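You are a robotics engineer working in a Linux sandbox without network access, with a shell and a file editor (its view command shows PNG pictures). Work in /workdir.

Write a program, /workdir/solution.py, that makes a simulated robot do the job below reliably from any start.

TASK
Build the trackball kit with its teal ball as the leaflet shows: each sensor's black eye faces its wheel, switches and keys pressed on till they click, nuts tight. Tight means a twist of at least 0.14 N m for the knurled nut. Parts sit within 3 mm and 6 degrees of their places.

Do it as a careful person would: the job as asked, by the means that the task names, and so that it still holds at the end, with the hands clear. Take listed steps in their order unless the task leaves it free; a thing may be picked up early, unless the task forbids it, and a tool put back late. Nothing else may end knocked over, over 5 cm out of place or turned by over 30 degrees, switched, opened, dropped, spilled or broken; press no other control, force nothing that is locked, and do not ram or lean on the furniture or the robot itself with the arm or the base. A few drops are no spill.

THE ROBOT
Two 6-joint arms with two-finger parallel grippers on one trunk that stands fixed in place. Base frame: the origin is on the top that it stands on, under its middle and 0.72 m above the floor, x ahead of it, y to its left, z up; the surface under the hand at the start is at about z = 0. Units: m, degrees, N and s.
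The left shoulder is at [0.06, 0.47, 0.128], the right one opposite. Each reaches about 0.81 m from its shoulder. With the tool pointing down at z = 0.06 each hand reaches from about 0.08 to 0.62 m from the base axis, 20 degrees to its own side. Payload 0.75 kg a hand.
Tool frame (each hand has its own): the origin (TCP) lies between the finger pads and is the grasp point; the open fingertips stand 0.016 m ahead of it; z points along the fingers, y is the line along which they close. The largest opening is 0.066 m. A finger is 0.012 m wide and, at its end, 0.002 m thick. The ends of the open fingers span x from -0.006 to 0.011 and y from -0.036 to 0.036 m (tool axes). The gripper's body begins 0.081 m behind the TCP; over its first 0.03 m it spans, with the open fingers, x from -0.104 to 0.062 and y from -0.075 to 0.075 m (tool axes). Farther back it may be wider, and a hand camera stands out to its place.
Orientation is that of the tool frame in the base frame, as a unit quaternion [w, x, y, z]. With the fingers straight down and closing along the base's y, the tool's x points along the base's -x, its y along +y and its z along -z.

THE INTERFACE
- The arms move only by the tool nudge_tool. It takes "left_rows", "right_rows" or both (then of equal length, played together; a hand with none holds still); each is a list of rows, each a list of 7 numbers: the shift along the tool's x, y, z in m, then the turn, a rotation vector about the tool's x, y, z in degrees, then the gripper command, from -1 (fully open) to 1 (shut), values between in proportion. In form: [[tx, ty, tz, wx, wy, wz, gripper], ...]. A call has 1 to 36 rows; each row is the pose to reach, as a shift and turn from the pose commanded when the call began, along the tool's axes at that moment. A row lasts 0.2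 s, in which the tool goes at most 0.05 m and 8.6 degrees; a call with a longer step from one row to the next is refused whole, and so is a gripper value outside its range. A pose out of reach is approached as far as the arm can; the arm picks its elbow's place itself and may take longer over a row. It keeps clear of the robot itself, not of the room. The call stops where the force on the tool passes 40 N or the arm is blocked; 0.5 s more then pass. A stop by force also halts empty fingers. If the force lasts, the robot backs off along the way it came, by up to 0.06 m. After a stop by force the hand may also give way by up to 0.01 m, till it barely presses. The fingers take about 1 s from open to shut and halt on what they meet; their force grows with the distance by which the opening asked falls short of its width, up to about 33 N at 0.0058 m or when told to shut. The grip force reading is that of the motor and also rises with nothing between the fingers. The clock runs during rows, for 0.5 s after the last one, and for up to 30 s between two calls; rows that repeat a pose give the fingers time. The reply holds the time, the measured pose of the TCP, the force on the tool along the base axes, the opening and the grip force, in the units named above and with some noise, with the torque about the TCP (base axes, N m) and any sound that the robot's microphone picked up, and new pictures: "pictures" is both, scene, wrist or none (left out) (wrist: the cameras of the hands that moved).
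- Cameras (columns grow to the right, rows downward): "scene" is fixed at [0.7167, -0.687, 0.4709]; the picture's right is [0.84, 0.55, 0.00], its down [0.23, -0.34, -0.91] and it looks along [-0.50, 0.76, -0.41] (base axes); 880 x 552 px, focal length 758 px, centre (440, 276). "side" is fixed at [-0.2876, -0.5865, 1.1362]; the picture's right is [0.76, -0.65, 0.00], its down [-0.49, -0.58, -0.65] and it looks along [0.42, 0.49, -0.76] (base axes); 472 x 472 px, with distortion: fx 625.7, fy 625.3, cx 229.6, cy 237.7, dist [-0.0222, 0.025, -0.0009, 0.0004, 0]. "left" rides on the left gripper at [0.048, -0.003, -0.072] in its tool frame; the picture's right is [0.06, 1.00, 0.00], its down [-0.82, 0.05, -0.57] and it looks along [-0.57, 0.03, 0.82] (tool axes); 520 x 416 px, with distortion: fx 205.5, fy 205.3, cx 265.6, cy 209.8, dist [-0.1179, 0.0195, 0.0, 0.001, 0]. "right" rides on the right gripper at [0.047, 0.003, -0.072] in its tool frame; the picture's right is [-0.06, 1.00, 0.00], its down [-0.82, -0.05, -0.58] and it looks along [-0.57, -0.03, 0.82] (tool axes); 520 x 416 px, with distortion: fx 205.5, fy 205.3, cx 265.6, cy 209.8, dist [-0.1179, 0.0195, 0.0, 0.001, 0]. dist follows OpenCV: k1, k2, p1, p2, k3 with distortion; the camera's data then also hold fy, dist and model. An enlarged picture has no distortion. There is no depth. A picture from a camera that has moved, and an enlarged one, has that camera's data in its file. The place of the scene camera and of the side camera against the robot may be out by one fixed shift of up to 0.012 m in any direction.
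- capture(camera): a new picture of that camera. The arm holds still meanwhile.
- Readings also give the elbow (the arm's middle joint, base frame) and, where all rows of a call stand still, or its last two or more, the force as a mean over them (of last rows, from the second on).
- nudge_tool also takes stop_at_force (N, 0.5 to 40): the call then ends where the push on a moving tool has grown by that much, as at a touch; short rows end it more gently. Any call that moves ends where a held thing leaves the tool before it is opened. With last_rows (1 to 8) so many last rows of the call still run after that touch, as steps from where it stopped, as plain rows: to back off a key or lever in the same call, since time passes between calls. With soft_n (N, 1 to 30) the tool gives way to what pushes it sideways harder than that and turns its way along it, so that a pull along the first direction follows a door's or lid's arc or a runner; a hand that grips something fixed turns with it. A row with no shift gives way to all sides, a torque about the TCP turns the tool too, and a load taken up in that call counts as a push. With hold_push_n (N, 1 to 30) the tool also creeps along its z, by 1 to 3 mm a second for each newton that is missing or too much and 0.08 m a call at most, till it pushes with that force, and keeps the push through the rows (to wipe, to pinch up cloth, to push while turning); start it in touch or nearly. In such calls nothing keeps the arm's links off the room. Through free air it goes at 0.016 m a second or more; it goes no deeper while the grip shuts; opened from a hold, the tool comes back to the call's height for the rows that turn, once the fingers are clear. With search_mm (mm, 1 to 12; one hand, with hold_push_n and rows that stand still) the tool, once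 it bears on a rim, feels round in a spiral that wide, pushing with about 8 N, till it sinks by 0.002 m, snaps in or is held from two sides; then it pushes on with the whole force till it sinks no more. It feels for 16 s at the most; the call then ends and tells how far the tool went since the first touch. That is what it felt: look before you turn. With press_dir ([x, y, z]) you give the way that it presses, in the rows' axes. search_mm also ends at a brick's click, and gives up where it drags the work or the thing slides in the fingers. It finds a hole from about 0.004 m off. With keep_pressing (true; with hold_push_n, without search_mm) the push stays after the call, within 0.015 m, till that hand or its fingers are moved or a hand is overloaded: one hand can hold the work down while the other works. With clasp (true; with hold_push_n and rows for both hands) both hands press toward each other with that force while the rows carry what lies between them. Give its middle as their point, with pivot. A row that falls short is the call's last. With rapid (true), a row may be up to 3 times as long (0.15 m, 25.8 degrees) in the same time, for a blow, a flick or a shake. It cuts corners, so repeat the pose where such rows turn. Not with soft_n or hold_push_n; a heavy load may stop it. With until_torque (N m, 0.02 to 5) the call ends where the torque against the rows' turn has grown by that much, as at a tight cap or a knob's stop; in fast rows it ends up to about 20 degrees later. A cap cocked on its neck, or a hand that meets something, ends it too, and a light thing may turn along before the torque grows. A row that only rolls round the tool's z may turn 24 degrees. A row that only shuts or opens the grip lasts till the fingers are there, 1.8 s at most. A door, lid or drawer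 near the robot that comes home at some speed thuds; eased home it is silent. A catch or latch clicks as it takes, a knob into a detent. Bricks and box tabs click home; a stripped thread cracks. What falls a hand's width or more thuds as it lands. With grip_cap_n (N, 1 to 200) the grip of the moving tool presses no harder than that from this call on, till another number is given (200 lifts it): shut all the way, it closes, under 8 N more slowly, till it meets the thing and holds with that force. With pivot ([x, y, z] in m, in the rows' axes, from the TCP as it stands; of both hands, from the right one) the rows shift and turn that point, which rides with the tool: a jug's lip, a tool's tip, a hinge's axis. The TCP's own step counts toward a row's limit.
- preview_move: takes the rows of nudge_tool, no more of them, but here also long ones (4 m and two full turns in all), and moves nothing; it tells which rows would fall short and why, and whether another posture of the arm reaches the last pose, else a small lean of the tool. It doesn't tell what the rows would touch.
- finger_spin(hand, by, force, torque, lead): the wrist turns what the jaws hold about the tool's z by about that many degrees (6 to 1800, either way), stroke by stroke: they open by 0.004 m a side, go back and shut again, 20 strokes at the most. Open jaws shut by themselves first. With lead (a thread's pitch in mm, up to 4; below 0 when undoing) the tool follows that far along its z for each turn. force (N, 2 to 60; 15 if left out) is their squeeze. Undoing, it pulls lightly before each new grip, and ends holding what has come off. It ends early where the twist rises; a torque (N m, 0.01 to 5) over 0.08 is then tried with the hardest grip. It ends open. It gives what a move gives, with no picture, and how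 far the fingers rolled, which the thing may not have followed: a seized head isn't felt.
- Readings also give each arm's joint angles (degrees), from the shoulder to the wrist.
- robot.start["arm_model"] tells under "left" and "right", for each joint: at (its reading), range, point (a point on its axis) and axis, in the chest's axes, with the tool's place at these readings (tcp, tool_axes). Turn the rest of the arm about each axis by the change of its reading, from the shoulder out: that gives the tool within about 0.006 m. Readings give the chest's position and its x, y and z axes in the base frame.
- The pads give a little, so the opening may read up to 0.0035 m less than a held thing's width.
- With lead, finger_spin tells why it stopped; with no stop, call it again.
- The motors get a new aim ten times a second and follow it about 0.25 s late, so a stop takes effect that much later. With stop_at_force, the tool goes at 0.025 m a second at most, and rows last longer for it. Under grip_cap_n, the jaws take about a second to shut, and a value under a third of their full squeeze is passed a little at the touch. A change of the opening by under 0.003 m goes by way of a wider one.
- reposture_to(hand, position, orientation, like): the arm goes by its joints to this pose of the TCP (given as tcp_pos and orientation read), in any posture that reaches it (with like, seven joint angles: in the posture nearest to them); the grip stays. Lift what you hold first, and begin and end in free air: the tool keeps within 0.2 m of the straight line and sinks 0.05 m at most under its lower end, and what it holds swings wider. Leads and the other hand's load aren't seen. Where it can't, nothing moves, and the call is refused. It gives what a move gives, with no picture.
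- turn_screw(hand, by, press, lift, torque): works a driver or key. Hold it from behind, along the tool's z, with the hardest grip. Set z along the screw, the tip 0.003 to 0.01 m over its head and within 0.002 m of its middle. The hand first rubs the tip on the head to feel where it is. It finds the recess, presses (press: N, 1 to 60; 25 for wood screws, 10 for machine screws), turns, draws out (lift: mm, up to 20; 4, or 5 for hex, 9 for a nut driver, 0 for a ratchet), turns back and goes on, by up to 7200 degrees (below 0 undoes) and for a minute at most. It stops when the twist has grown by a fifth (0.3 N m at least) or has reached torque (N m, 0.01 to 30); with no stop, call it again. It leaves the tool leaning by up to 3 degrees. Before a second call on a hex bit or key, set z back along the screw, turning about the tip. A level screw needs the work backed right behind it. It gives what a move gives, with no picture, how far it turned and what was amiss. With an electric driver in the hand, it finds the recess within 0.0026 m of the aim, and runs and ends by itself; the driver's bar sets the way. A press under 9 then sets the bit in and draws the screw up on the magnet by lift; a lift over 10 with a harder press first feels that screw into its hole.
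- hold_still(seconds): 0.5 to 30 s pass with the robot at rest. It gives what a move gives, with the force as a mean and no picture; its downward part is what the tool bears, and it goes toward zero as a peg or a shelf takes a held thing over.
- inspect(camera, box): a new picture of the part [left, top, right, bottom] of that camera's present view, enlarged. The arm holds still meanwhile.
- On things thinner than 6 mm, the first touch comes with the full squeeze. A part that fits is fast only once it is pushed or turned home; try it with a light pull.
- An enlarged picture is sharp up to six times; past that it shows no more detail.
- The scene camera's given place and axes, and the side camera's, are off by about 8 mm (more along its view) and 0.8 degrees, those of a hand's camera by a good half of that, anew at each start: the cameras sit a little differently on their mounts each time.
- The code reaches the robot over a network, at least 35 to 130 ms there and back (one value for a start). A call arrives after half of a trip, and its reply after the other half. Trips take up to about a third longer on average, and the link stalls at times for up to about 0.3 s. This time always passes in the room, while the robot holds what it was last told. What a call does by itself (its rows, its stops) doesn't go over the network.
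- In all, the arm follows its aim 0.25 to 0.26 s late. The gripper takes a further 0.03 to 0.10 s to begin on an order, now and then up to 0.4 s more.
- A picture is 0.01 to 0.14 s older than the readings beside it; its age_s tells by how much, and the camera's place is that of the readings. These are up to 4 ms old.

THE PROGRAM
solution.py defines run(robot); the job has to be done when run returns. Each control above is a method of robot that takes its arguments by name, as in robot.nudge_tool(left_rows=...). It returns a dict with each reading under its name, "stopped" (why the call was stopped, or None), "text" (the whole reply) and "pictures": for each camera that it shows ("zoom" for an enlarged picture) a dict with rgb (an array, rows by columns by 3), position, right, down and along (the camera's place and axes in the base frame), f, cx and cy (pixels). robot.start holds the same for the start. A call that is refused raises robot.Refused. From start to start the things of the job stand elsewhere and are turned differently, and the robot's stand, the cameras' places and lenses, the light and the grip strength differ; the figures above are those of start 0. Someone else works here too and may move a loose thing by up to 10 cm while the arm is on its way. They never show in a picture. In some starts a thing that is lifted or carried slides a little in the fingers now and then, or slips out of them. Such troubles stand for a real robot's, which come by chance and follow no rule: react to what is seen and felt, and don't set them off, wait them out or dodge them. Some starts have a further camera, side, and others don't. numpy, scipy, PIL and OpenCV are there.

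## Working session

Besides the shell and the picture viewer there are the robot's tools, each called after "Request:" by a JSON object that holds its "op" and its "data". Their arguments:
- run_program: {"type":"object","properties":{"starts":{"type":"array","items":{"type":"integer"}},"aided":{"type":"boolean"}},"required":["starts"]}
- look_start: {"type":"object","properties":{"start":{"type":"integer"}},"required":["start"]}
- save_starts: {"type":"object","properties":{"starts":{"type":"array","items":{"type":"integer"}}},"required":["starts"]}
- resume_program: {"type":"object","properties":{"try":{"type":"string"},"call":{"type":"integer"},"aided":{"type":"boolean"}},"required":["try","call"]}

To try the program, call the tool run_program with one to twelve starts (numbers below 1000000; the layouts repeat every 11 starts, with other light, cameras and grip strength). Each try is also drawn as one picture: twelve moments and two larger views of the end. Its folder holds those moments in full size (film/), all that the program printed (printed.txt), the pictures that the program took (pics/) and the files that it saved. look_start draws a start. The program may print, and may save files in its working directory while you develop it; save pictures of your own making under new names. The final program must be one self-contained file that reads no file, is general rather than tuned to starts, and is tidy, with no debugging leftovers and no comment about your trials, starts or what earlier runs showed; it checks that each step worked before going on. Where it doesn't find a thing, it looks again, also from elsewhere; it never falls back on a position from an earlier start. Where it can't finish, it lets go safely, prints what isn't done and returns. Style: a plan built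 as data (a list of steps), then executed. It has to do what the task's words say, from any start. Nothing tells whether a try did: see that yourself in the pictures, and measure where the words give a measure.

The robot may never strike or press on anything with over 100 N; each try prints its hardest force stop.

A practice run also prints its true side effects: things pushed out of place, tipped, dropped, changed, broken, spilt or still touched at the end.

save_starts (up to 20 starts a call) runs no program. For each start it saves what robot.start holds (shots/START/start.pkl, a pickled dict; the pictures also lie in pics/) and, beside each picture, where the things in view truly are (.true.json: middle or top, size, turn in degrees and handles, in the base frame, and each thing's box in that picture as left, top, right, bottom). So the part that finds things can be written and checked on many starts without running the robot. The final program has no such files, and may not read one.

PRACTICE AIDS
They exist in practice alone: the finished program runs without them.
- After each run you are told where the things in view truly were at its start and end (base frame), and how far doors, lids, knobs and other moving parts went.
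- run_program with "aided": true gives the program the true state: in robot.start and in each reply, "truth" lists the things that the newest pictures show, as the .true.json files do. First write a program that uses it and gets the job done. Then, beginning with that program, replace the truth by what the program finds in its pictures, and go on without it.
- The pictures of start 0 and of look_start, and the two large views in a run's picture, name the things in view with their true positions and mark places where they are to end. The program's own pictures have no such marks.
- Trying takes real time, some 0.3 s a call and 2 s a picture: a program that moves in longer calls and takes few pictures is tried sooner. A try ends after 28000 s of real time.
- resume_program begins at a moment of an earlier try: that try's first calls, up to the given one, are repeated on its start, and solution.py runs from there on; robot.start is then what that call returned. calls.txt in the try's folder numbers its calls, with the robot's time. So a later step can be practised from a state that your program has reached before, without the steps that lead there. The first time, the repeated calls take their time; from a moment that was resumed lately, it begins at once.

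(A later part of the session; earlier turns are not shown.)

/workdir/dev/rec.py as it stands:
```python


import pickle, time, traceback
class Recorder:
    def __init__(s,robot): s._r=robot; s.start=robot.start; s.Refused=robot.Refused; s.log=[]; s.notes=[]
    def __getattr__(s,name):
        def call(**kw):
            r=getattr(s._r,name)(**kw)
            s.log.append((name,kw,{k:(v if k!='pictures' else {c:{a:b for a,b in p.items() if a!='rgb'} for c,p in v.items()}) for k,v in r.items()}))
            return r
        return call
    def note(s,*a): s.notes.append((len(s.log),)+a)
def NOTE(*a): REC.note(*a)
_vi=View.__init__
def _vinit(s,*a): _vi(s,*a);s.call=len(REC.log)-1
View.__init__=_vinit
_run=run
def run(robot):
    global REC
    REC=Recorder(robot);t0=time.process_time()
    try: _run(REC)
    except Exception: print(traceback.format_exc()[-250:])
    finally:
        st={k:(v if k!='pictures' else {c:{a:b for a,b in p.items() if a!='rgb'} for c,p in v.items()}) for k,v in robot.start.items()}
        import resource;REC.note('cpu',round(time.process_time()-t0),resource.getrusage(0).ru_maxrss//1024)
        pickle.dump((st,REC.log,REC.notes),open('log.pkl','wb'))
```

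```bash
cd /workdir; ls; ls dev src; wc -l src/*.py; cat dev/mk.sh
```

```text
dev
mont.py
old
pics
runs
shots
solution.py
src
start0
truths.py
v
dev:
a2.py
a3.py
b1.py
ba0.py
base.pkl
bias.py
bias2.py
bias3.py
bias4.py
cal0.py
cal1.pkl
cal1.py
cal2.pkl
cal2.py
cl.py
cm.py
col.py
col2.py
e1.py
e10.py
e11.py
e12.py
e2.py
e3.py
e4.py
e5.py
e6.py
e7.py
e8.py
e9.py
ed.py
exp0.py
eye.py
fitbase.py
fitfingers.py
fitparts.py
fk.py
fl.py
g1.py
g2.py
g3.py
kin.py
ld.py
lens.py
lg.py
lib.py
m5.py
mem.log
mem.sh
mk.sh
nuts.py
p23.py
pl.py
pm.py
pv.py
r1.py
r2.py
rec.py
res.py
sc.pkl
sc.py
sc2.py
smoke.py
sp.py
ss.py
ss2.py
sv.py
sv2.py
t1.py
t2.py
t3.py
t4.py
t5.py
t6.py
t7.py
t8.py
tones.pkl
v
why.py
zs.py

src:
a_geometry.py
b_kit.py
c_vision.py
d_arm.py
e_calibration.py
f_parts.py
g_finding.py
h_scout.py
i_routes.py
j_builder.py
  207 src/a_geometry.py
   99 src/b_kit.py
  216 src/c_vision.py
  243 src/d_arm.py
   58 src/e_calibration.py
  102 src/f_parts.py
  190 src/g_finding.py
  196 src/h_scout.py
  137 src/i_routes.py
  390 src/j_builder.py
 1838 total
cd /workdir; cat src/*.py "$@" dev/rec.py > solution.py; python solution.py; date
```

```bash
cd /workdir; cat src/a_geometry.py src/b_kit.py src/c_vision.py
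```

```text
import copy
import functools
import itertools
from dataclasses import dataclass, field

import cv2
import numpy as np
from scipy.spatial import ConvexHull
from scipy.spatial.transform import Rotation


# ---------------------------------------------------------------- rigid motions

def rotation(vector):
    return cv2.Rodrigues(np.asarray(vector, float))[0]


def rotvec(matrix):
    return Rotation.from_matrix(matrix[:3, :3]).as_rotvec()


def frame(turn=None, origin=(0, 0, 0)):
    pose = np.eye(4)
    if turn is not None:
        pose[:3, :3] = turn[:3, :3]
    pose[:3, 3] = origin
    return pose


def shift(x=0.0, y=0.0, z=0.0):
    return frame(origin=(x, y, z))


def spin(x=0.0, y=0.0, z=0.0):
    """A turn given as a rotation vector in degrees."""
    return frame(rotation(np.radians([x, y, z])))


def inverse(pose):
    return frame(pose[:3, :3].T, -pose[:3, :3].T @ pose[:3, 3])


def carry(pose, points):
    return np.asarray(points, float) @ pose[:3, :3].T + pose[:3, 3]


def displaced(pose, twist):
    """The pose shifted by twist[:3] and turned about its own origin by twist[3:]."""
    return frame(rotation(twist[3:]) @ pose[:3, :3], pose[:3, 3] + twist[:3])


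def twist_between(start, end):
    return np.r_[end[:3, 3] - start[:3, 3], rotvec(end[:3, :3] @ start[:3, :3].T)]


def unit(vectors):
    vectors = np.asarray(vectors, float)
    return vectors / np.maximum(np.linalg.norm(vectors, axis=-1, keepdims=True), 1e-12)


def length(vector):
    return float(np.linalg.norm(vector))


def heading(pose):
    return float(np.degrees(np.arctan2(pose[1, 0], pose[0, 0])))


def levelled(pose):
    return shift(*pose[:2, 3]) @ spin(z=heading(pose))


def spread(x, y, z, about_x, about_y, about_z):
    """Standard deviations of a pose, from millimetres and degrees."""
    return np.r_[x, y, z, np.radians([about_x, about_y, about_z])]


# ---------------------------------------------------------------- solid shapes

class Shape:
    """Convex solids, which hide and collide, and edges, which show in pictures.

    An edge is a row of its two ends and the normals of its two faces, a flag
    for rounded surfaces (these show only as an outline) and a weight.
    """

    def __init__(self, edges=(), solids=()):
        self.edges = np.array(edges, float).reshape(-1, 14)
        self.solids = list(solids)

    def __add__(self, other):
        return Shape(np.vstack([self.edges, other.edges]), self.solids + other.solids)

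    def at(self, pose):
        turn, edges = pose[:3, :3], self.edges
        moved = np.hstack([carry(pose, edges[:, 0:3]), carry(pose, edges[:, 3:6]),
                           edges[:, 6:9] @ turn.T, edges[:, 9:12] @ turn.T, edges[:, 12:]])
        solids = []
        for corners, normals, limits, paint in self.solids:
            turned = normals @ turn.T
            solids.append((carry(pose, corners), turned, limits + turned @ pose[:3, 3], paint))
        return Shape(moved, solids)

    def only_solids(self):
        return Shape((), self.solids)

    def only_edges(self):
        return Shape(self.edges)

    def corners(self):
        return np.vstack([solid[0] for solid in self.solids])

    def first_hit(self, eye, rays):
        """For unit rays from the eye: the distance to the nearest solid, and its index."""
        nearest, which = np.full(len(rays), np.inf), np.full(len(rays), -1)
        for index, (corners, normals, limits, _) in enumerate(self.solids):
            middle = corners.mean(0)
            towards = middle - eye
            radius2 = ((corners - middle) ** 2).sum(1).max()
            near = np.flatnonzero(towards @ towards - (rays @ towards) ** 2 < radius2)
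            if not len(near):
                continue
            slope = rays[near] @ normals.T
            slope[np.abs(slope) < 1e-9] = 1e-9
            reach = (limits - 0.03 - normals @ eye) / slope
            enter = np.where(slope < 0, reach, 0).max(1)
            leave = np.where(slope > 0, reach, np.inf).min(1)
            hit = (enter < leave) & (enter < nearest[near])
            nearest[near[hit]], which[near[hit]] = enter[hit], index
        return nearest, which


def join(shapes):
    return sum(shapes, Shape())


def rectangle(width, depth, radius=0.0):
    signs = ((1, 1), (-1, 1), (-1, -1), (1, -1))
    arc = np.linspace(0, np.pi / 2, 5) if radius else [0.0]
    return np.array([[sx * (width / 2 - radius) + radius * np.cos(a + k * np.pi / 2),
                      sy * (depth / 2 - radius) + radius * np.sin(a + k * np.pi / 2)]
                     for k, (sx, sy) in enumerate(signs) for a in arc])


def span(left, right, near, far):
    return np.array([[right, far], [left, far], [left, near], [right, near]])


def teeth(tip, root, count):
    angles = np.arange(2 * count) * np.pi / count
    return np.c_[np.cos(angles), np.sin(angles)] * np.tile([tip, root], count)[:, None]


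def circle(radius, sides=24):
    angles = np.arange(sides) * 2 * np.pi / sides
    return radius * (1 + (np.pi / sides) ** 2 / 3) * np.c_[np.cos(angles), np.sin(angles)]


def prism(outline, bottom, top, paint, upper=None, weights=(0.4, 1.0, 1.0)):
    """A convex outline drawn up along z; weights are for foot, side and top edges."""
    count = len(outline)
    low = np.c_[outline, np.full(count, bottom)]
    high = np.c_[outline if upper is None else upper, np.full(count, top)]
    after = (np.arange(count) + 1) % count
    sides = unit(np.cross(low[after] - low, high - low))
    up, edges = np.array([0.0, 0.0, 1.0]), []
    for i, j in enumerate(after):
        rounded = count > 8
        edges += [[*low[i], *low[j], *sides[i], *-up, 0, weights[0]],
                  [*low[j], *high[j], *sides[i], *sides[j], rounded, weights[1]],
                  [*high[i], *high[j], *sides[i], *up, 0, weights[2]]]
    limits = np.r_[(sides * low).sum(1), top, -bottom]
    solid = (np.vstack([low, high]), np.vstack([sides, up, -up]), limits, paint)
    return Shape([edge for edge in edges if edge[13] > 0], [solid])


def box(width, depth, bottom, top, paint, **options):
    return prism(rectangle(width, depth), bottom, top, paint, **options)


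def rod(radius, bottom, top, paint, **options):
    return prism(circle(radius), bottom, top, paint, **options)


def rim(outline, height, weight=1.0, facing=1):
    """An edge drawn on a level face, such as that of an opening."""
    points = np.c_[outline, np.full(len(outline), height)]
    return Shape([[*a, *b, 0, 0, facing, 0, 0, facing, 0, weight]
                  for a, b in zip(points, np.roll(points, -1, 0))])


def hoop(inner, outer, bottom, top, paint, sides=16):
    """The solids of a ring, without edges."""
    a, b = circle(inner, sides), circle(outer, sides)
    return join(prism(np.array([a[i - 1], b[i - 1], b[i], a[i]]), bottom, top, paint).only_solids()
                for i in range(sides))


def globe(radius, paint, count=600):
    heights, angles = np.linspace(-1, 1, count), np.arange(count) * np.pi * (3 - 5 ** 0.5)
    points = radius * np.c_[np.sqrt(1 - heights ** 2)[:, None] * np.c_[np.cos(angles), np.sin(angles)], heights]
    hull = ConvexHull(points)
    normals, limits = hull.equations[:, :3], -hull.equations[:, 3]
    edges = [[*points[np.delete(corners, k)].ravel(), *normals[face], *normals[other], 1, 1]
             for face, corners in enumerate(hull.simplices)
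             for k, other in enumerate(hull.neighbors[face]) if face < other]
    return Shape(edges, [(points, normals, limits, paint)])


# ---------------------------------------------------------------- the kit and the robot's body
# The kit's frame lies on the table midway between the posts; its y points away from the wrist rest.

BASE_TOP, AXLE, BOARD_SEAT, PLATE_SEAT = 15.5, 35.5, 20.5, 47.5
KEY_ROW, KEY_SPACING, POST_SPACING, REST_ROW = -76.0, 28.0, 57.0, -121.1
ALONG_X = spin(y=90)
ROLLER_LINES = (shift(y=24.5), spin(z=-90) @ shift(y=-24.5))
IDLER_LINE = spin(z=45) @ shift(y=-24.5)
ALL_EDGES = (1.0, 1.0, 1.0)


def pair(shape, x, y=0.0):
    return shape.at(shift(-x, y)) + shape.at(shift(x, y))


def forks(*places):
    """Forks along x, for an axle through the origin."""
    root, tip = span(-1.45, 1.45, 2.3, 6), span(-1.45, 1.45, 4.15, 6)
    prong = (prism(root, -2, 1.2, "blue", weights=(0, 0.7, 0))
             + prism(root, 1.2, 4.5, "blue", upper=tip, weights=(0, 1, 1)))
    fork = box(2.9, 12, -20, -2, "blue", weights=(0.3, 1, 0)) + prong + prong.at(spin(z=180))
    return join(fork.at(shift(x)) for x in places)


def switch_shape(paint):
    return box(14, 14, 0, 13.3, paint) + box(4.9, 4.9, 13.3, 20.8, paint, weights=(0.3, 0.5, 0.5))


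def cap_shape(paint):
    return prism(rectangle(26, 26, 2.6), 0, 14.3, paint, upper=rectangle(25.5, 25.5, 2.6))


ROLLER_FORKS, IDLER_FORKS = forks(-9.8, 9.8, 23.5), forks(-9.8, 9.8)
SLOT = box(9.8, 24.8, 0, 13.3, "blue")
POST = (rod(6.9, BASE_TOP, PLATE_SEAT, "steel", weights=(0.2, 0.5, 1))
        + rod(2.45, PLATE_SEAT, 71, "steel", weights=(0, 1, 0)))
PEG = rod(4.9, BASE_TOP, BOARD_SEAT, "blue") + rod(2, BOARD_SEAT, 27.5, "blue", weights=(0, 0.5, 0))
BASE = (prism(rectangle(149.5, 196, 13) + [0, -46.5], 1.5, BASE_TOP, "slate", weights=(0.2, 0.2, 0.5))
        + join((ROLLER_FORKS.at(shift(z=AXLE)) + SLOT.at(shift(42, 0, BASE_TOP))).at(line)
               for line in ROLLER_LINES)
        + IDLER_FORKS.at(IDLER_LINE @ shift(z=AXLE))
        + pair(box(16, 24, BASE_TOP, BOARD_SEAT, "blue"), KEY_SPACING, KEY_ROW)
        + pair(PEG, 50, KEY_ROW) + pair(POST, POST_SPACING)
        + pair(rod(2.75, BASE_TOP, 24.5, "steel", weights=(0, 0.5, 0)), 40, REST_ROW))

SENSOR = (box(3, 18, 0, 29, "green", weights=(0.7, 1, 1))
          + prism(span(-7.45, -1.5, -4.95, 4.95), 14.8, 24.7, "black", weights=ALL_EDGES)
          + prism(span(1.5, 7.45, -4.95, 4.95), 14.8, 24.7, "white", weights=ALL_EDGES))
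ROLLER = (rod(6, -7.5, 7.5, "black", weights=ALL_EDGES) + rod(2, -13.5, 28, "steel", weights=(1, 1, 0))
          + rod(11, 28, 32, "white", weights=ALL_EDGES)).at(ALONG_X)
IDLER = (rod(6, -7.5, 7.5, "red", weights=ALL_EDGES)
         + rod(2, -13.5, 13.5, "steel", weights=ALL_EDGES)).at(ALONG_X)
BOARD = (prism(rectangle(112, 34, 2), 0, 1.6, "green", weights=(0.2, 0.2, 1))
         + pair(box(20.5, 20.5, 1.6, 7, "black") + rim(rectangle(17.3, 17.3), 7, 0.3), KEY_SPACING)
         + pair(rim(circle(2.45), 1.6), 50)
         + prism(span(-5.95, 5.95, 2, 16), 1.6, 14.6, "steel")
         + prism(span(-5, 5, -12, -3), 1.6, 3.1, "black"))
PLATE = (prism(rectangle(142, 94, 8), 0, 10, "walnut").only_edges()
         + join(prism(outline, 0, 10, "walnut").only_solids().at(spin(z=turn)) for turn in (0, 180)
                for outline in (rectangle(43, 94, 8) + [49.5, 0], span(-36, 36, 28, 47),
                                np.array([[28, 28], [12, 28], [28, 12]]),
                                np.array([[-28, 28], [-28, 12], [-12, 28]])))
         + hoop(26.7, 29.6, 0, 15, "brass") + rod(29.9, 10, 15, "brass").only_edges()
         + rim(circle(26.7, 48), 15) + pair(rim(circle(3), 10), POST_SPACING))
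RING = (hoop(30.8, 36.9, 0, 8.6, "orange", sides=24)
        + join(rim(circle(30.8, 48), height, weight) + rim(teeth(38, 37, 24), height, weight)
               for height, weight in ((0, 0.3), (8.6, 1))))
NUT = (rod(10.3, 3, 15, "steel", weights=(0.3, 0.3, 0)) + rod(7, 0, 3, "steel").only_solids()
       + rim(circle(2.9), 15, 2.5) + rim(teeth(10.6, 9.63, 16), 15)
       + rim(circle(2.9), 0, 2.5, -1) + rim(teeth(10.6, 9.63, 16), 3, 1, -1) + rim(circle(7), 0, 0.5, -1))
REST = (prism(rectangle(120, 37.6, 7.6), 0, 15, "walnut", weights=(0.4, 1, 0.4))
        + prism(rectangle(118.8, 36.55, 7.5), 15, 22.1, "tan", weights=(0, 1, 1)))
BALL = globe(26, "teal")
RACK_AXLE = 32.0
RACK = (prism(span(-30, 109, -59.7, 59.7), 0, 12, "wood")
        + join(shape.at(shift(0, y, RACK_AXLE))
               for shape, y in ((ROLLER_FORKS, -40), (ROLLER_FORKS, 0), (IDLER_FORKS, 40)))
        + join(SLOT.at(shift(84, y, 12)) for y in (-28, 28)))

FINGERTIP = 16.0  # how far the fingers reach ahead of the TCP
PAD = 3.0  # the middle of their tips, along the tool's x
TIPS = np.array([PAD, 0, FINGERTIP])


def finger_shape(width):
    """Both fingers at an opening, in the tool's frame; only their ends have edges."""
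    def section(sign, back, front, inner, outer):
        return span(back, front, *sorted([sign * (width / 2 + inner), sign * (width / 2 + outer)]))

    shape = Shape()
    for sign in (1, -1):
        tip, waist = section(sign, -1.5, 8.5, -0.07, 1.43), section(sign, -12.34, 14.35, 2.96, 15.06)
        shape += prism(waist, -14, FINGERTIP, "finger", upper=tip, weights=(0, 1, 2))
        shape += (prism(section(sign, -24, 21, 5.5, 29), -44, -14, "finger", upper=waist)
                  + prism(section(sign, -27, 31, 6, 31), -64, -44, "finger")
                  + prism(section(sign, -17, 22, 8, 31), -81, -64, "finger")).only_solids()
    return shape
# ---------------------------------------------------------------- fitting shapes to pictures

EDGE_CONTRAST = 0.06  # the step in tone at which an edge counts as half clear


class Photo:
    """Pixels; what is worked out from them is kept for the latest few photos only."""

    def __init__(self, rgb):
        self.rgb = rgb


@functools.lru_cache(maxsize=3)
def tones(photo):
    """Lightness and two colour differences, on a logarithmic scale."""
    logs = np.log(cv2.GaussianBlur(photo.rgb.astype(np.float32), (0, 0), 0.8) + 25)
    return cv2.transform(logs, np.float32([[0.33, 0.34, 0.33], [1.0, -1.0, 0.0], [0.5, 0.5, -1.0]]))


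class View:
    """An undistorted picture from a hand, with the arm's state when it was taken.

    The camera and the fingers are given in the frame that shapes are fitted in.
    """

    def __init__(self, picture, arm):
        self.arm, self.angles, self.width = arm, arm.angles, arm.width
        self.photo = Photo(picture["rgb"])
        self.focal = picture["f"]
        self.centre = np.array([picture["cx"], picture["cy"]]) - 0.5
        self.size = np.array(self.photo.rgb.shape[1::-1])
        self.camera, self.fingers = arm.mount, Shape()

    def placed(self, camera, fingers=Shape()):
        other = copy.copy(self)
        other.camera, other.fingers = camera, fingers
        return other

    @property
    def eye(self):
        return self.camera[:3, 3]

    def project(self, points):
        local = carry(inverse(self.camera), points)
        return local[..., :2] / np.maximum(local[..., 2:], 1.0) * self.focal + self.centre

    def rays(self, pixels):
        flat = (np.asarray(pixels, float) - self.centre) / self.focal
        return unit(np.concatenate([flat, np.ones_like(flat[..., :1])], -1)) @ self.camera[:3, :3].T

    def on_level(self, pixels, height):
        rays = self.rays(pixels)
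        return self.eye + rays * (height - self.eye[2]) / np.minimum(rays[..., 2:], -0.02)

    def shows(self, pixels, margin=3):
        return ((pixels > margin) & (pixels < self.size - 1 - margin)).all(-1)


def pick_pixels(image, pixels):
    grid = np.float32(pixels).reshape(len(pixels), -1, 2)
    values = cv2.remap(image, grid, None, cv2.INTER_LINEAR, borderMode=cv2.BORDER_REPLICATE)
    return values.reshape(pixels.shape[:-1] + image.shape[2:])


def edge_samples(view, shape, blockers, most=900):
    """Points on the edges in sight: place, pixel, normal in the picture and weight."""
    edges = shape.edges
    towards = unit(view.eye - (edges[:, 0:3] + edges[:, 3:6]) / 2)
    front1, front2 = (towards * edges[:, 6:9]).sum(1), (towards * edges[:, 9:12]).sum(1)
    outline = (front1 > 0) != (front2 > 0)
    crease = (np.minimum(front1, front2) > 0.06) & (edges[:, 12] == 0)
    edges = edges[outline | crease]
    spans = np.linalg.norm(view.project(edges[:, 0:3]) - view.project(edges[:, 3:6]), axis=1)
    ends = np.cumsum(np.minimum(spans, 1500))
    if not len(ends):
        return np.zeros((0, 3)), np.zeros((0, 2)), np.zeros((0, 2)), np.zeros(0)
    marks = np.arange(0.7, ends[-1], np.clip(ends[-1] / most, 1.5, 4.0))
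    index = np.searchsorted(ends, marks)
    part = ((ends[index] - marks) / np.minimum(spans, 1500)[index])[:, None]
    edges = edges[index]
    points = edges[:, 0:3] * part + edges[:, 3:6] * (1 - part)
    keep = np.flatnonzero(view.shows(view.project(points)))
    distance = np.linalg.norm(points[keep] - view.eye, axis=1)
    nearest, _ = (shape + blockers + view.fingers).first_hit(view.eye, unit(points[keep] - view.eye))
    keep = keep[nearest > distance - 0.5]
    keep = keep[::len(keep) // (2 * most) + 1]
    points, edges = points[keep], edges[keep]
    pixels = view.project(points)
    along = unit(view.project(points + 0.1 * unit(edges[:, 3:6] - edges[:, 0:3])) - pixels)
    return points, pixels, along[:, ::-1] * [1, -1], edges[:, 13]


def edge_profiles(view, pixels, normals, reach):
    """Along each normal: where the picture has a sharp edge lying the right way, and how clear."""
    steps = np.arange(-reach - 2, reach + 3)
    line = pixels[:, None] + normals[:, None] * steps[None, :, None]
    aside = normals[:, None, ::-1] * [1, -1]
    left, right = (pick_pixels(tones(view.photo), line + sign * aside) for sign in (1, -1))
    middle = (left + right) / 2
    across = np.linalg.norm(middle[:, 2:] - middle[:, :-2], axis=2)
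    along = np.linalg.norm(left - right, axis=2)[:, 2:-2]
    before, here, after = across[:, :-2], across[:, 1:-1], across[:, 2:]
    peak = (here > before) & (here >= after)
    clear = here ** 2 / (here ** 2 + EDGE_CONTRAST ** 2 + (2.5 * along) ** 2)
    between = 0.5 * (after - before) / np.maximum(2 * here - before - after, 1e-6)
    return steps[2:-2] + np.where(peak, between, 0), np.where(peak, clear, 0), here


def match_edges(places, clear, contrast, expected, sigma):
    """The likely offset of each sample's edge near the expected one, and the trust in it."""
    near = clear * np.exp(-0.5 * ((places - expected[:, None]) / sigma) ** 2)
    favour = near * np.sqrt(contrast) + 1e-12
    return (favour * places).sum(1) / favour.sum(1), near.max(1)


def pixel_rates(view, points, normals, origin):
    """How each sample moves along its normal with a twist of the shape about origin."""
    local = carry(inverse(view.camera), points)
    depth = local[:, 2:]
    rate = np.c_[normals, -(normals * local[:, :2]).sum(1, keepdims=True) / depth]
    rate = view.focal / depth * rate @ view.camera[:3, :3].T
    return np.c_[rate, np.cross(points - origin, rate)]


def weaker_half(pixels, weights, trust):
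    """The mean trust over the worse half of the directions round the middle of the samples."""
    offsets = pixels - (pixels.min(0) + pixels.max(0)) / 2
    across, down = np.linalg.solve(np.linalg.cholesky(np.cov(offsets.T) + np.eye(2)), offsets.T)
    sector = np.int32(np.floor(np.arctan2(down, across) * 4 / np.pi)) % 8
    means = (np.bincount(sector, weights * trust, 8) + 0.3) / (np.bincount(sector, weights, 8) + 1)
    return float(np.sort(means)[:4].mean())


@dataclass
class Fit:
    pose: np.ndarray
    quality: float = 0.0  # the share of the edges that the pictures bear out
    all_round: float = 0.0  # the same for the shape's worse sides
    samples: int = 0
    information: np.ndarray = field(default_factory=lambda: np.zeros((6, 6)))


def refine(sights, pose, deviation, prior=None, blurs=(6, 3, 1.6, 1.1)):
    """Draw a shape's edges onto those in the pictures, keeping near the prior pose.

    Each sight is a view, the shape to fit in it and the solids that may hide it.
    """
    prior = pose if prior is None else prior
    stiffness = np.diag(deviation ** -2.0)
    fit = Fit(pose)
    for sigma in blurs:
        rows = []
        for view, shape, blockers in sights:
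            points, pixels, normals, weights = edge_samples(view, shape.at(pose), blockers)
            if len(points) > 8:
                rows.append((pixel_rates(view, points, normals, pose[:3, 3]), pixels, weights,
                             *edge_profiles(view, pixels, normals, int(3 * sigma + 3))))
        if not rows:
            return Fit(pose)
        rates, pixels, weights, places, clear, contrast = (np.concatenate(part) for part in zip(*rows))
        worth = weights * min(1.0, 60 / len(weights)) / max(0.8, sigma / 2) ** 2
        offset, step = twist_between(prior, pose), np.zeros(6)
        for _ in range(8):
            found, trust = match_edges(places, clear, contrast, rates @ step, sigma)
            weighted = rates.T * (worth * trust)
            information = weighted @ rates
            step = np.linalg.solve(information + stiffness, weighted @ found - stiffness @ offset)
        pose = displaced(pose, step)
        _, trust = match_edges(places, clear, contrast, rates @ step, max(sigma, 1.6))
        fit = Fit(pose, trust @ weights / weights.sum(), weaker_half(pixels, weights, trust), len(weights), information)
    return fit


@functools.lru_cache(maxsize=2)
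def edge_maps(photo, cell):
    """Coarse maps of edge clearness, one for each of eight directions."""
    gx = cv2.Sobel(tones(photo), cv2.CV_32F, 1, 0, scale=0.25)
    gy = cv2.Sobel(tones(photo), cv2.CV_32F, 0, 1, scale=0.25)
    xx, xy, yy = (gx * gx).sum(2), (gx * gy).sum(2), (gy * gy).sum(2)
    window, maps = np.ones((cell | 1, cell | 1), np.uint8), []
    for angle in np.arange(8) * np.pi / 8:
        c, s = np.float32(np.cos(angle)), np.float32(np.sin(angle))
        across = c * c * xx + 2 * c * s * xy + s * s * yy
        clear = across / (across + 4 * (xx + yy - across) + (1.5 * EDGE_CONTRAST) ** 2)
        maps.append(cv2.GaussianBlur(cv2.dilate(clear, window)[::cell, ::cell], (0, 0), 0.7))
    return np.array(maps) - 0.5 * np.mean(maps, axis=0)


def slide(view, shape, pose, reach, blockers=Shape(), cell=4, level=True):
    """Shift the shape across the picture, by up to reach pixels, to where its edges match best."""
    points, pixels, normals, weights = edge_samples(view, shape.at(pose), blockers, most=200)
    if len(points) < 10:
        return -1.0, pose
    span = int(reach / cell) + 1
    maps = np.pad(edge_maps(view.photo, cell), ((0, 0), (span, span + 1), (span, span + 1)))
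    direction = np.round(np.arctan2(normals[:, 1], normals[:, 0]) * 8 / np.pi).astype(int) % 8
    score = np.zeros((2 * span + 1, 2 * span + 1), np.float32)
    for (u, v), k, weight in zip(np.round(pixels / cell).astype(int), direction, weights):
        score += np.float32(weight) * maps[k, v:v + 2 * span + 1, u:u + 2 * span + 1]
    row, column = np.unravel_index(score.argmax(), score.shape)
    middle = points.mean(0)
    target = view.project(middle) + cell * np.array([column - span, row - span])
    if level:
        moved = view.on_level(target, middle[2])
    else:
        moved = view.eye + view.rays(target) * length(middle - view.eye)
    return float(score.max() / weights.sum()), shift(*(moved - middle)) @ pose


def track(view, shape, pose, deviation, blockers=Shape(), level=True):
    """Fit a shape that is expected within a few deviations of the pose."""
    reach = min(2.5 * deviation[0] * view.focal / length(pose[:3, 3] - view.eye), 160)
    turned = [displaced(pose, np.r_[0, 0, 0, 0, 0, turn * deviation[5]]) for turn in (-1.5, 0, 1.5)]
    guesses = [pose] + [slide(view, shape, guess, reach, blockers, level=level)[1] for guess in turned]
    return max((refine([(view, shape, blockers)], guess, deviation, prior=pose) for guess in guesses),
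               key=lambda fit: fit.quality)
```

```bash
cd /workdir; cat src/d_arm.py src/e_calibration.py src/f_parts.py
```

```text
# ---------------------------------------------------------------- the arms

DOWN = spin(y=180)
JOINTS = [0, 1, 3, 4, 5, 6]
BIG_JOINTS = np.array([1, 1, 1, 0, 0, 0])
FULL_OPENING = 66.0
FRICTION = np.radians([0.28, 0.5, 0.38, 0.15, 0.1, 0.35])  # lag of each joint behind its aim
SAG = np.radians([0, 0.21, 0.17, 0.1, 0.1, 0]) / 100  # under the arm's weight, for a millimetre of lever
TOUCH = 11.0  # N; more than the joints' friction shows as in free air
STIFFNESS = 1000 * np.array([43.0, 265, 227, 10, 37, 10])  # N mm for a radian


class Setback(Exception):
    """Something went wrong that another attempt may mend."""


def camera_pose(picture):
    axes = np.array([picture["right"], picture["down"], picture["along"]]).T
    return frame(Rotation.from_matrix(axes).as_matrix(), 1000 * np.asarray(picture["position"]))


class Linkage:
    """Kinematics of one arm: waist, shoulder, elbow and a wrist of roll, pitch and roll."""

    def __init__(self, start, side):
        model = start["arm_model"][side]
        points = 1000 * np.array(model["point"])[JOINTS]
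        mirror = -model["axis"][0][2]
        self.signs = np.array([mirror, 1, 1, mirror, 1, mirror])
        self.limits = np.radians(model["range"])[JOINTS]
        self.shoulder = points[1] + np.round(1000 * np.array(start["chest position"]))
        self.upper, self.fore = length(points[2] - points[1]), length(points[4] - points[2])
        self.hand = length(1000 * np.array(model["tcp"]) - points[4])
        outward, _, upward = carry(spin(z=mirror * model["at"][0]), points[2] - points[1])
        self.crook = np.arctan2(outward, upward) - np.radians(model["at"][1])

    def pose(self, angles):
        waist, shoulder, elbow, twist, pitch, roll = np.degrees(angles)
        lean = angles[1] + self.crook
        return (shift(*self.shoulder) @ spin(z=-waist)
                @ shift(self.upper * np.sin(lean), 0, self.upper * np.cos(lean))
                @ spin(y=shoulder + elbow) @ shift(z=self.fore)
                @ spin(z=-twist) @ spin(y=pitch) @ spin(z=-roll) @ shift(z=self.hand))

    def rates(self, angles):
        """The tool's twist for a turn of each joint."""
        here = self.pose(angles)
        return np.array([twist_between(here, self.pose(angles + 1e-4 * one)) for one in np.eye(6)]).T / 1e-4

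    def sag(self, angles):
        return SAG * self.rates(angles)[2]

    def solve(self, poses):
        """Joint angles, elbow up, for one tool pose or a stack of them."""
        x, y, z = np.moveaxis(poses[..., :3, 3] - self.hand * poses[..., :3, 2] - self.shoulder, -1, 0)
        bearing, radius = np.arctan2(y, x), np.hypot(x, y)
        bend = np.arccos(np.clip((radius ** 2 + z ** 2 - self.upper ** 2 - self.fore ** 2)
                                 / (2 * self.upper * self.fore), -1, 1))
        lean = np.arctan2(radius, z) - np.arctan2(self.fore * np.sin(bend), self.upper + self.fore * np.cos(bend))
        forearm = Rotation.from_euler("ZY", np.stack([bearing, lean + bend], -1)).as_matrix()
        wrist = np.swapaxes(forearm, -1, -2) @ poses[..., :3, :3]
        return np.stack([-bearing, lean - self.crook, bend + self.crook,
                         -np.arctan2(wrist[..., 1, 2], wrist[..., 0, 2]),
                         np.arccos(np.clip(wrist[..., 2, 2], -1, 1)),
                         -np.arctan2(wrist[..., 2, 1], -wrist[..., 2, 0])], -1)

    def leeway(self, angles):
        """Degrees left before a joint's limit, the straight wrist or, counting half, the stretched elbow."""
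        low = np.maximum(self.limits[:, 0], np.radians([-180, -180, 22, -180, 8, -180]))
        high = np.minimum(self.limits[:, 1], np.radians([180, 180, 160, 180, 180, 180]))
        return np.degrees(np.minimum((angles - low) * [1, 1, 0.5, 1, 1, 1], high - angles).min(-1))

    def between(self, start, end, parts):
        """Tool poses on the way: straight, but bowed round the shoulder, and turned by the joints."""
        first, last = self.solve(start), self.solve(end)
        nearest = min(300.0, *(length((pose[:3, 3] - self.shoulder)[:2]) for pose in (start, end)))
        poses = []
        for part in parts:
            place = (1 - part) * start[:3, 3] + part * end[:3, 3] - self.shoulder
            place[:2] *= max(1.0, nearest / length(place[:2]))
            jointwise = self.pose((1 - part) * first + part * last)
            straight = frame(jointwise, place + self.shoulder)
            poses.append(straight if self.leeway(self.solve(straight)) > -2 else jointwise)
        return np.array(poses)


class Arm:
    """One arm, moved by true poses: the offsets, sag and friction of its joints are allowed for."""

    def __init__(self, robot, side):
        self.robot, self.side, self.sign = robot, side, 1 if side == "left" else -1
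        self.links = Linkage(robot.start, side)
        self.offsets = np.zeros(6)  # true joint angles less the readings
        self.stand = np.zeros(3)  # the shoulder's true place less its given one
        self.friction = FRICTION.copy()
        self.grip = -1.0
        self.heard = ""
        self.read(robot.start)
        self.lead = self.links.sag(self.angles)  # the motors' aims less the readings
        self.lens = robot.start["pictures"][side]
        self.mount = inverse(self.pose) @ camera_pose(self.lens)
        self.table_tone = None

    def read(self, reply):
        self.reply = reply
        self.heard += reply.get("heard") or ""
        w, x, y, z = reply[self.side + "_orientation"]
        self.angles = self.links.solve(frame(Rotation.from_quat([x, y, z, w]).as_matrix(),
                                             1000 * np.array(reply[self.side + "_tcp_pos"])))
        self.width = 1000 * reply[self.side + "_gripper_width"]
        return reply

    def pose_at(self, angles):
        return shift(*self.stand) @ self.links.pose(angles + self.offsets)

    @property
    def pose(self):
        return self.pose_at(self.angles)

    def angles_for(self, poses):
        return self.links.solve(shift(*-self.stand) @ poses) - self.offsets

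    def leeway(self, poses):
        return self.links.leeway(self.angles_for(poses))

    def send(self, aims, **options):
        """Play joint aims as rows; what the joints fail to follow is kept as their lead."""
        start, steps = inverse(self.links.pose(self.angles + self.lead)), []
        for first, second in itertools.pairwise((self.angles + self.lead, *aims)):
            stride = twist_between(self.links.pose(first), self.links.pose(second))
            count = int(max(length(stride[:3]) / 44, np.degrees(length(stride[3:])) / 7.6)) + 1
            steps += [start @ self.links.pose(aim) for aim in np.linspace(first, second, count + 1)[1:]]
        return self.play([np.r_[step[:3, 3] / 1000, np.degrees(rotvec(step))] for step in steps], aims[-1], **options)

    def play(self, rows, last_aim, **options):
        rows = [np.r_[row, self.grip].tolist() for row in rows]
        self.read(self.robot.nudge_tool(**{self.side + "_rows": rows}, **options))
        self.lead = self.links.sag(self.angles) if self.reply["stopped"] else last_aim - self.angles
        return self.reply

    def roll(self, turn, pace=23.0, **options):
        """Turn the last joint alone, clockwise as seen from behind the hand."""
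        rows = [(0, 0, 0, 0, 0, part) for part in np.linspace(0, turn, int(abs(turn) / pace) + 2)[1:]]
        return self.play(rows, self.angles + self.lead - np.radians([0, 0, 0, 0, 0, turn]), **options)

    def roll_freely(self, angle):
        """Bring the last joint to an angle with nothing in the fingers, which tells its lead."""
        turn = np.degrees(self.angles[5]) - angle
        if not self.roll(turn)["stopped"] and abs(turn) > 2:
            self.lead[5] = -0.7 * np.sign(turn) * FRICTION[5]

    def inch(self):
        """Roll on by a few degrees; give the twist that the wrist then works against."""
        self.play([(0, 0, 0, 0, 0, 3)] * 4, self.angles + self.lead - np.radians([0, 0, 0, 0, 0, 3]))
        return -np.dot(self.reply[self.side + "_ft_torque"], self.pose[:3, 2])

    def drive(self, poses, rest=False, push=0.0, free=True):
        """Lead the tool through poses, a row apart, pressing down with push newtons.

        With rest the motors end unstrained, so that the arm does not creep on.
        In free air, what the joints miss corrects the estimate of their friction.
        """
        goals = self.angles_for(np.asarray(poses))
        sense = np.clip((goals - np.vstack([[self.angles] * 3, goals])[:-3]) / np.radians(0.07), -1, 1)
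        aims = goals + self.friction * sense
        if push:
            aims -= push * self.links.rates(self.angles)[2] / STIFFNESS
        if rest:
            aims = np.vstack([aims, aims[-1], goals[-1]])
        aims += [self.links.sag(aim) for aim in aims]
        for part in np.array_split(aims, len(aims) // 31 + 1):
            if self.send(part)["stopped"]:
                raise Setback(self.reply["stopped"])
        if free:
            miss = np.clip(goals[-1] - self.angles, -0.01, 0.01) * (np.abs(sense[-1]) == 1)
            self.friction = np.clip(self.friction + 0.2 * miss * sense[-1], 0.3 * FRICTION, FRICTION + 0.004)
            self.lead = self.lead - 0.35 * miss

    def move(self, *targets, pace=26.0):
        """Go through the target poses, easing in and out, and come to rest."""
        poses = []
        for start, end in itertools.pairwise((self.pose, *targets)):
            sample = self.links.between(start, end, np.linspace(0, 1, 9))
            steps = np.array([twist_between(a, b) for a, b in itertools.pairwise(sample)])
            travel, turning = (8 * np.linalg.norm(part, axis=1).max() for part in np.hsplit(steps, 2))
            rows = max(travel / pace, np.degrees(turning) / 5.2)
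            parts = np.linspace(0, 1, int(rows) + 3 * (rows > 0.01))[1:]
            poses += list(self.links.between(start, end, parts - 0.07 * np.sin(2 * np.pi * parts)))
        if poses:
            self.drive(poses, rest=True)

    def steer(self, target, drop, point, **options):
        """Sink by drop, with the wrist alone keeping a point of the tool over its place in target."""
        here = self.pose
        target = shift(z=here[2, 3] - drop - target[2, 3]) @ target
        pivot = carry(target, point)
        planned, present = (carry(pose, [0, 0, -self.links.hand]) for pose in (target, here))
        swing = frame(rotation(np.cross(unit(planned - pivot), unit(present - [0, 0, drop] - pivot))))
        self.drive([shift(*pivot) @ swing @ shift(*-pivot) @ target], **options)
        return here[2, 3] - self.pose[2, 3]

    def lower(self, target, point=TIPS):
        """Come straight down onto a pose in free air, in ever shorter steps."""
        for count in range(16):
            *aside, height = carry(self.pose, point) - carry(target, point)
            if height < 0.7 and (length(aside) < 0.6 + 0.1 * count or height < -1.2):
                break
            self.steer(target, np.clip(height, 0, np.clip(0.45 * height, 2.5, 10)), point)
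            if self.reply[self.side + "_force"][2] > TOUCH:
                break

    def relax(self, keep=-0.3):
        """Take the strain off the motors, but for a share of the joints' friction."""
        sag = self.links.sag(self.angles)
        self.send([self.angles + sag + keep * np.clip(self.lead - sag, -self.friction, self.friction) * BIG_JOINTS])

    def set_opening(self, width, **options):
        self.grip = 1 - 2 * np.clip(width / FULL_OPENING, 0, 1)
        self.send([self.angles + self.lead], **options)

    def framed(self, view):
        """The view with its camera and the fingers where the present calibration puts them."""
        tool = self.pose_at(view.angles)
        return view.placed(tool @ self.mount, finger_shape(view.width).only_solids().at(tool))

    def snap(self, box):
        reply = self.robot.inspect(camera=self.side, box=[int(edge) for edge in box])
        self.heard += reply.get("heard") or ""
        return self.framed(View(reply["pictures"]["zoom"], self))

    def look(self, point, radius):
        """An enlarged picture of the space within radius of a point."""
        x, y, depth = carry(inverse(self.pose @ self.mount), point)
        flat = (np.array([x, y]) + radius * np.array([[-1.25, 0], [0, -1], [1.25, 0], [0, 1]])) / depth
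        squared = np.minimum((flat ** 2).sum(1, keepdims=True), 3.0)
        k1, k2 = self.lens["dist"][:2]
        pixels = flat * (1 + k1 * squared + k2 * squared ** 2) * self.lens["f"] + [self.lens["cx"], self.lens["cy"]]
        whole = np.array(self.lens["rgb"].shape[1::-1])
        half = whole / 2 * np.clip((np.ptp(pixels, axis=0) / whole).max(), 1 / 6, 1)
        middle = np.clip(pixels.mean(0), half, whole - half)
        return self.snap(np.r_[middle - half, middle + half])


# ---------------------------------------------------------------- calibration

MOUNT_SPREAD = spread(4, 4, 6, 0.3, 0.3, 0.3)
ARM_SPREAD = np.r_[np.radians([1, 1, 1, 3, 2, 5]), 4, 4, 3]  # joint offsets, then the stand's
SIGHTING_NOISE = spread(0.2, 0.2, 0.3, 0.08, 0.08, 0.08)


def fit_fingers(arm, views):
    """Where the fingers truly are in the frame that the camera's given place takes for the tool's."""
    sights = [(view.placed(arm.mount), finger_shape(view.width), Shape()) for view in views]
    view, shape, _ = sights[len(sights) // 2]
    guesses = [slide(view, shape, shift(*depth * arm.mount[:3, 2]), 90, level=False)[1]
               for depth in range(-12, 13, 4)]
    return max((refine(sights, guess, MOUNT_SPREAD, prior=np.eye(4), blurs=(10, 6, 3, 1.6, 1.1))
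                for guess in guesses), key=lambda fit: fit.quality)


def whitener(information, noise):
    covariance = np.linalg.inv(information) + np.diag(noise ** 2)
    return np.linalg.cholesky(np.linalg.inv(covariance)).T


def adjust_arms(arms, sightings, base):
    """Set the joint offsets and camera mounts that make all sightings of the base agree; give its pose."""
    seen = [(view, inverse(view.camera) @ fit.pose, whitener(fit.information + 1e-3 * np.eye(6), SIGHTING_NOISE))
            for view, fit in sightings]

    def unpack(values):
        for arm, own in zip(arms, values[3:].reshape(-1, 15)):
            arm.offsets, arm.stand = own[:6], own[6:9]
            arm.mount = inverse(displaced(np.eye(4), own[9:])) @ arm.finger_mount
        return displaced(base, np.r_[values[:2], 0, 0, 0, values[2]])

    def misfit(values):
        pose = unpack(values)
        errors = [np.r_[own[:9] / ARM_SPREAD, arm.finger_weight @ own[9:]]
                  for arm, own in zip(arms, values[3:].reshape(-1, 15))]
        for view, in_camera, weight in seen:
            camera = view.arm.pose_at(view.angles) @ view.arm.mount
            errors.append(weight @ twist_between(pose, camera @ in_camera))
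        return np.concatenate(errors)

    values = np.concatenate([np.zeros(3)] + [np.r_[arm.offsets, arm.stand, np.zeros(6)] for arm in arms])
    for tolerance in (1000, 30, 5, 2.5, 2.5, 2.5):
        errors = misfit(values)
        trust = (1 + (errors / tolerance) ** 2) ** -0.5
        rates = np.array([misfit(values + 1e-5 * one) - errors for one in np.eye(len(values))]) / 1e-5
        values = values - np.linalg.lstsq((rates * trust).T, errors * trust, rcond=None)[0]
    return unpack(values)


def set_mount(arm, views):
    fit = fit_fingers(arm, views)
    arm.mount = arm.finger_mount = inverse(fit.pose) @ arm.mount
    arm.finger_weight = whitener(fit.information + np.diag(MOUNT_SPREAD ** -2.0), SIGHTING_NOISE / 2)
    return fit.quality


# ---------------------------------------------------------------- the parts and the plan

UPRIGHT, UPSIDE_DOWN, ON_SIDE = np.eye(4), spin(x=180), spin(x=90)


def pinch(contact, width, beyond=3.0, pad=PAD, leans=range(0, 360, 15)):
    """Holds that close along the contact frame's y, from all round it, with the tips beyond its origin."""
    return [(contact @ spin(z=turn) @ spin(y=lean) @ DOWN @ shift(-pad, 0, beyond - FINGERTIP), width)
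            for turn in (0, 180) for lean in leans]


class Kind:
    """A sort of thing: its shape, the paint it is spotted by, its holds and its ways of lying.

    It looks the same after a turn of 360 / fold degrees about z; with axle, after any turn about x.
    """

    def __init__(self, name, shape, cue, holds=(), rests=(UPRIGHT,), steady=1, fold=1, axle=False):
        self.name, self.shape, self.cue, self.fold, self.axle = name, shape, cue, fold, axle
        self.grips = np.array([grip for grip, _ in holds])
        self.widths = np.array([width for _, width in holds])
        corners = shape.corners()
        self.hull = corners[ConvexHull(corners).vertices]
        self.middle = (corners.min(0) + corners.max(0)) / 2
        self.radius = np.linalg.norm(corners - self.middle, axis=1).max()
        self.rests = [shift(z=-carry(rest, corners)[:, 2].min()) @ rest for rest in rests]
        self.steady_rests = self.rests[:steady]
        self.symmetries = np.array([spin(z=360 * k / fold) @ spin(x=roll) for k in range(fold)
                                    for roll in range(0, 360, 15 if axle else 360)])


def switch_kind(paint):
    return Kind(paint + " switch", switch_shape(paint), paint, pinch(shift(z=10.5), 14, 2.5), fold=4,
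                rests=(UPRIGHT, ON_SIDE, spin(x=121)), steady=2)


def cap_kind(paint):
    return Kind(paint + " key", cap_shape(paint), paint, pinch(shift(z=8), 26), fold=4,
                rests=(UPRIGHT, ON_SIDE), steady=2)


DRUM_HOLDS = pinch(shift(z=3.5), 12, 6.1, leans=range(-45, 46, 15))  # centred between the tops of the forks
BASES = Kind("base", BASE, "blue")
RACKS = Kind("rack", RACK, "blue")
SENSORS = Kind("sensor", SENSOR, "green",
               pinch(shift(z=20.5) @ spin(z=90), 15) + pinch(shift(z=21.5), 18) + pinch(shift(z=8), 18),
               rests=(UPRIGHT, spin(y=90), spin(y=-90), UPSIDE_DOWN, spin(y=68), spin(y=-68),
                      ON_SIDE, spin(x=-90)), steady=3)
ROLLERS = Kind("slotted roller", ROLLER, "busy", DRUM_HOLDS, rests=(spin(y=-12), spin(y=90)), axle=True)
IDLERS = Kind("idler", IDLER, "red", DRUM_HOLDS, fold=2, axle=True)
BOARDS = Kind("switch board", BOARD, "green",
              pinch(shift(0, 9, 9.5), 14) + pinch(shift(0, 9, 9.5) @ spin(z=90), 12))
PLATES = Kind("top plate", PLATE, "yellow", pinch(shift(0, 36.7, 7), 20.6), fold=2)
NUTS = Kind("nut", NUT, "busy", pinch(shift(z=9), 22, pad=0), fold=16,
            rests=(UPRIGHT, ON_SIDE, UPSIDE_DOWN), steady=2)
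RINGS = Kind("ring", RING, "orange", pinch(shift(0, 34.2, 6), 7.6, 2.0), fold=24)
BALLS = Kind("teal ball", BALL, "teal", pinch(UPRIGHT, 52, 2.5), fold=24)
RESTS = Kind("wrist rest", REST, "cork", pinch(shift(z=12), 38, pad=-6), fold=2,
             rests=(UPRIGHT, ON_SIDE, UPSIDE_DOWN), steady=2)
RACKED = ((ROLLERS, shift(0, -40, RACK_AXLE)), (ROLLERS, shift(0, 0, RACK_AXLE)), (IDLERS, shift(0, 40, RACK_AXLE)))


@dataclass(eq=False)
class Step:
    """Bring a part to its seat in the kit's frame.

    It first meets the kit at entry above the seat, and is let go at drop above it.
    The hand leans by steepest degrees at most. Seated, it may look higher than it is by up to slack.
    """
    name: str
    kind: Kind
    seat: np.ndarray
    entry: float
    drop: float = 0.0
    slack: float = 5.0
    steepest: float = 35.0
    finish: str = ""


SENSOR_SEAT, ROLLER_SEAT, SWITCH_SEAT, CAP_SEAT, PLATE_TOP, BALL_SEAT = 15.8, 34.7, 23.3, 37.3, 58.0, 55.7
THREAD = 4.3  # how far a nut is screwed down from where it first rests on its post
NUT_START = PLATE_TOP + THREAD
PLAN = [
    Step("first sensor", SENSORS, ROLLER_LINES[0] @ shift(42, 0, SENSOR_SEAT), entry=14, steepest=50),
    Step("second sensor", SENSORS, ROLLER_LINES[1] @ shift(42, 0, SENSOR_SEAT), entry=14, steepest=50),
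    Step("first roller", ROLLERS, ROLLER_LINES[0] @ shift(z=ROLLER_SEAT), entry=11),
    Step("second roller", ROLLERS, ROLLER_LINES[1] @ shift(z=ROLLER_SEAT), entry=11),
    Step("idler", IDLERS, IDLER_LINE @ shift(z=ROLLER_SEAT), entry=11),
    Step("switch board", BOARDS, shift(0, KEY_ROW, BOARD_SEAT + 0.5), entry=9),
    Step("red switch", switch_kind("red"), shift(-KEY_SPACING, KEY_ROW, SWITCH_SEAT), entry=6, finish="click"),
    Step("yellow switch", switch_kind("yellow"), shift(KEY_SPACING, KEY_ROW, SWITCH_SEAT), entry=6, finish="click"),
    Step("red key", cap_kind("red"), shift(-KEY_SPACING, KEY_ROW, CAP_SEAT), entry=8, finish="click"),
    Step("yellow key", cap_kind("yellow"), shift(KEY_SPACING, KEY_ROW, CAP_SEAT), entry=8, finish="click"),
    Step("top plate", PLATES, shift(z=PLATE_TOP - 10), entry=26),
    Step("first nut", NUTS, shift(-POST_SPACING, 0, NUT_START), entry=11, slack=6.5, steepest=5, finish="tighten"),
    Step("second nut", NUTS, shift(POST_SPACING, 0, NUT_START), entry=11, slack=6.5, steepest=5, finish="tighten"),
    Step("ring", RINGS, shift(z=PLATE_TOP), entry=6, drop=2.3, slack=3),
    Step("ball", BALLS, shift(z=BALL_SEAT), entry=22, drop=19.5, slack=9),
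    Step("wrist rest", RESTS, shift(0, REST_ROW, BASE_TOP + 0.5), entry=11, slack=10),
]
```

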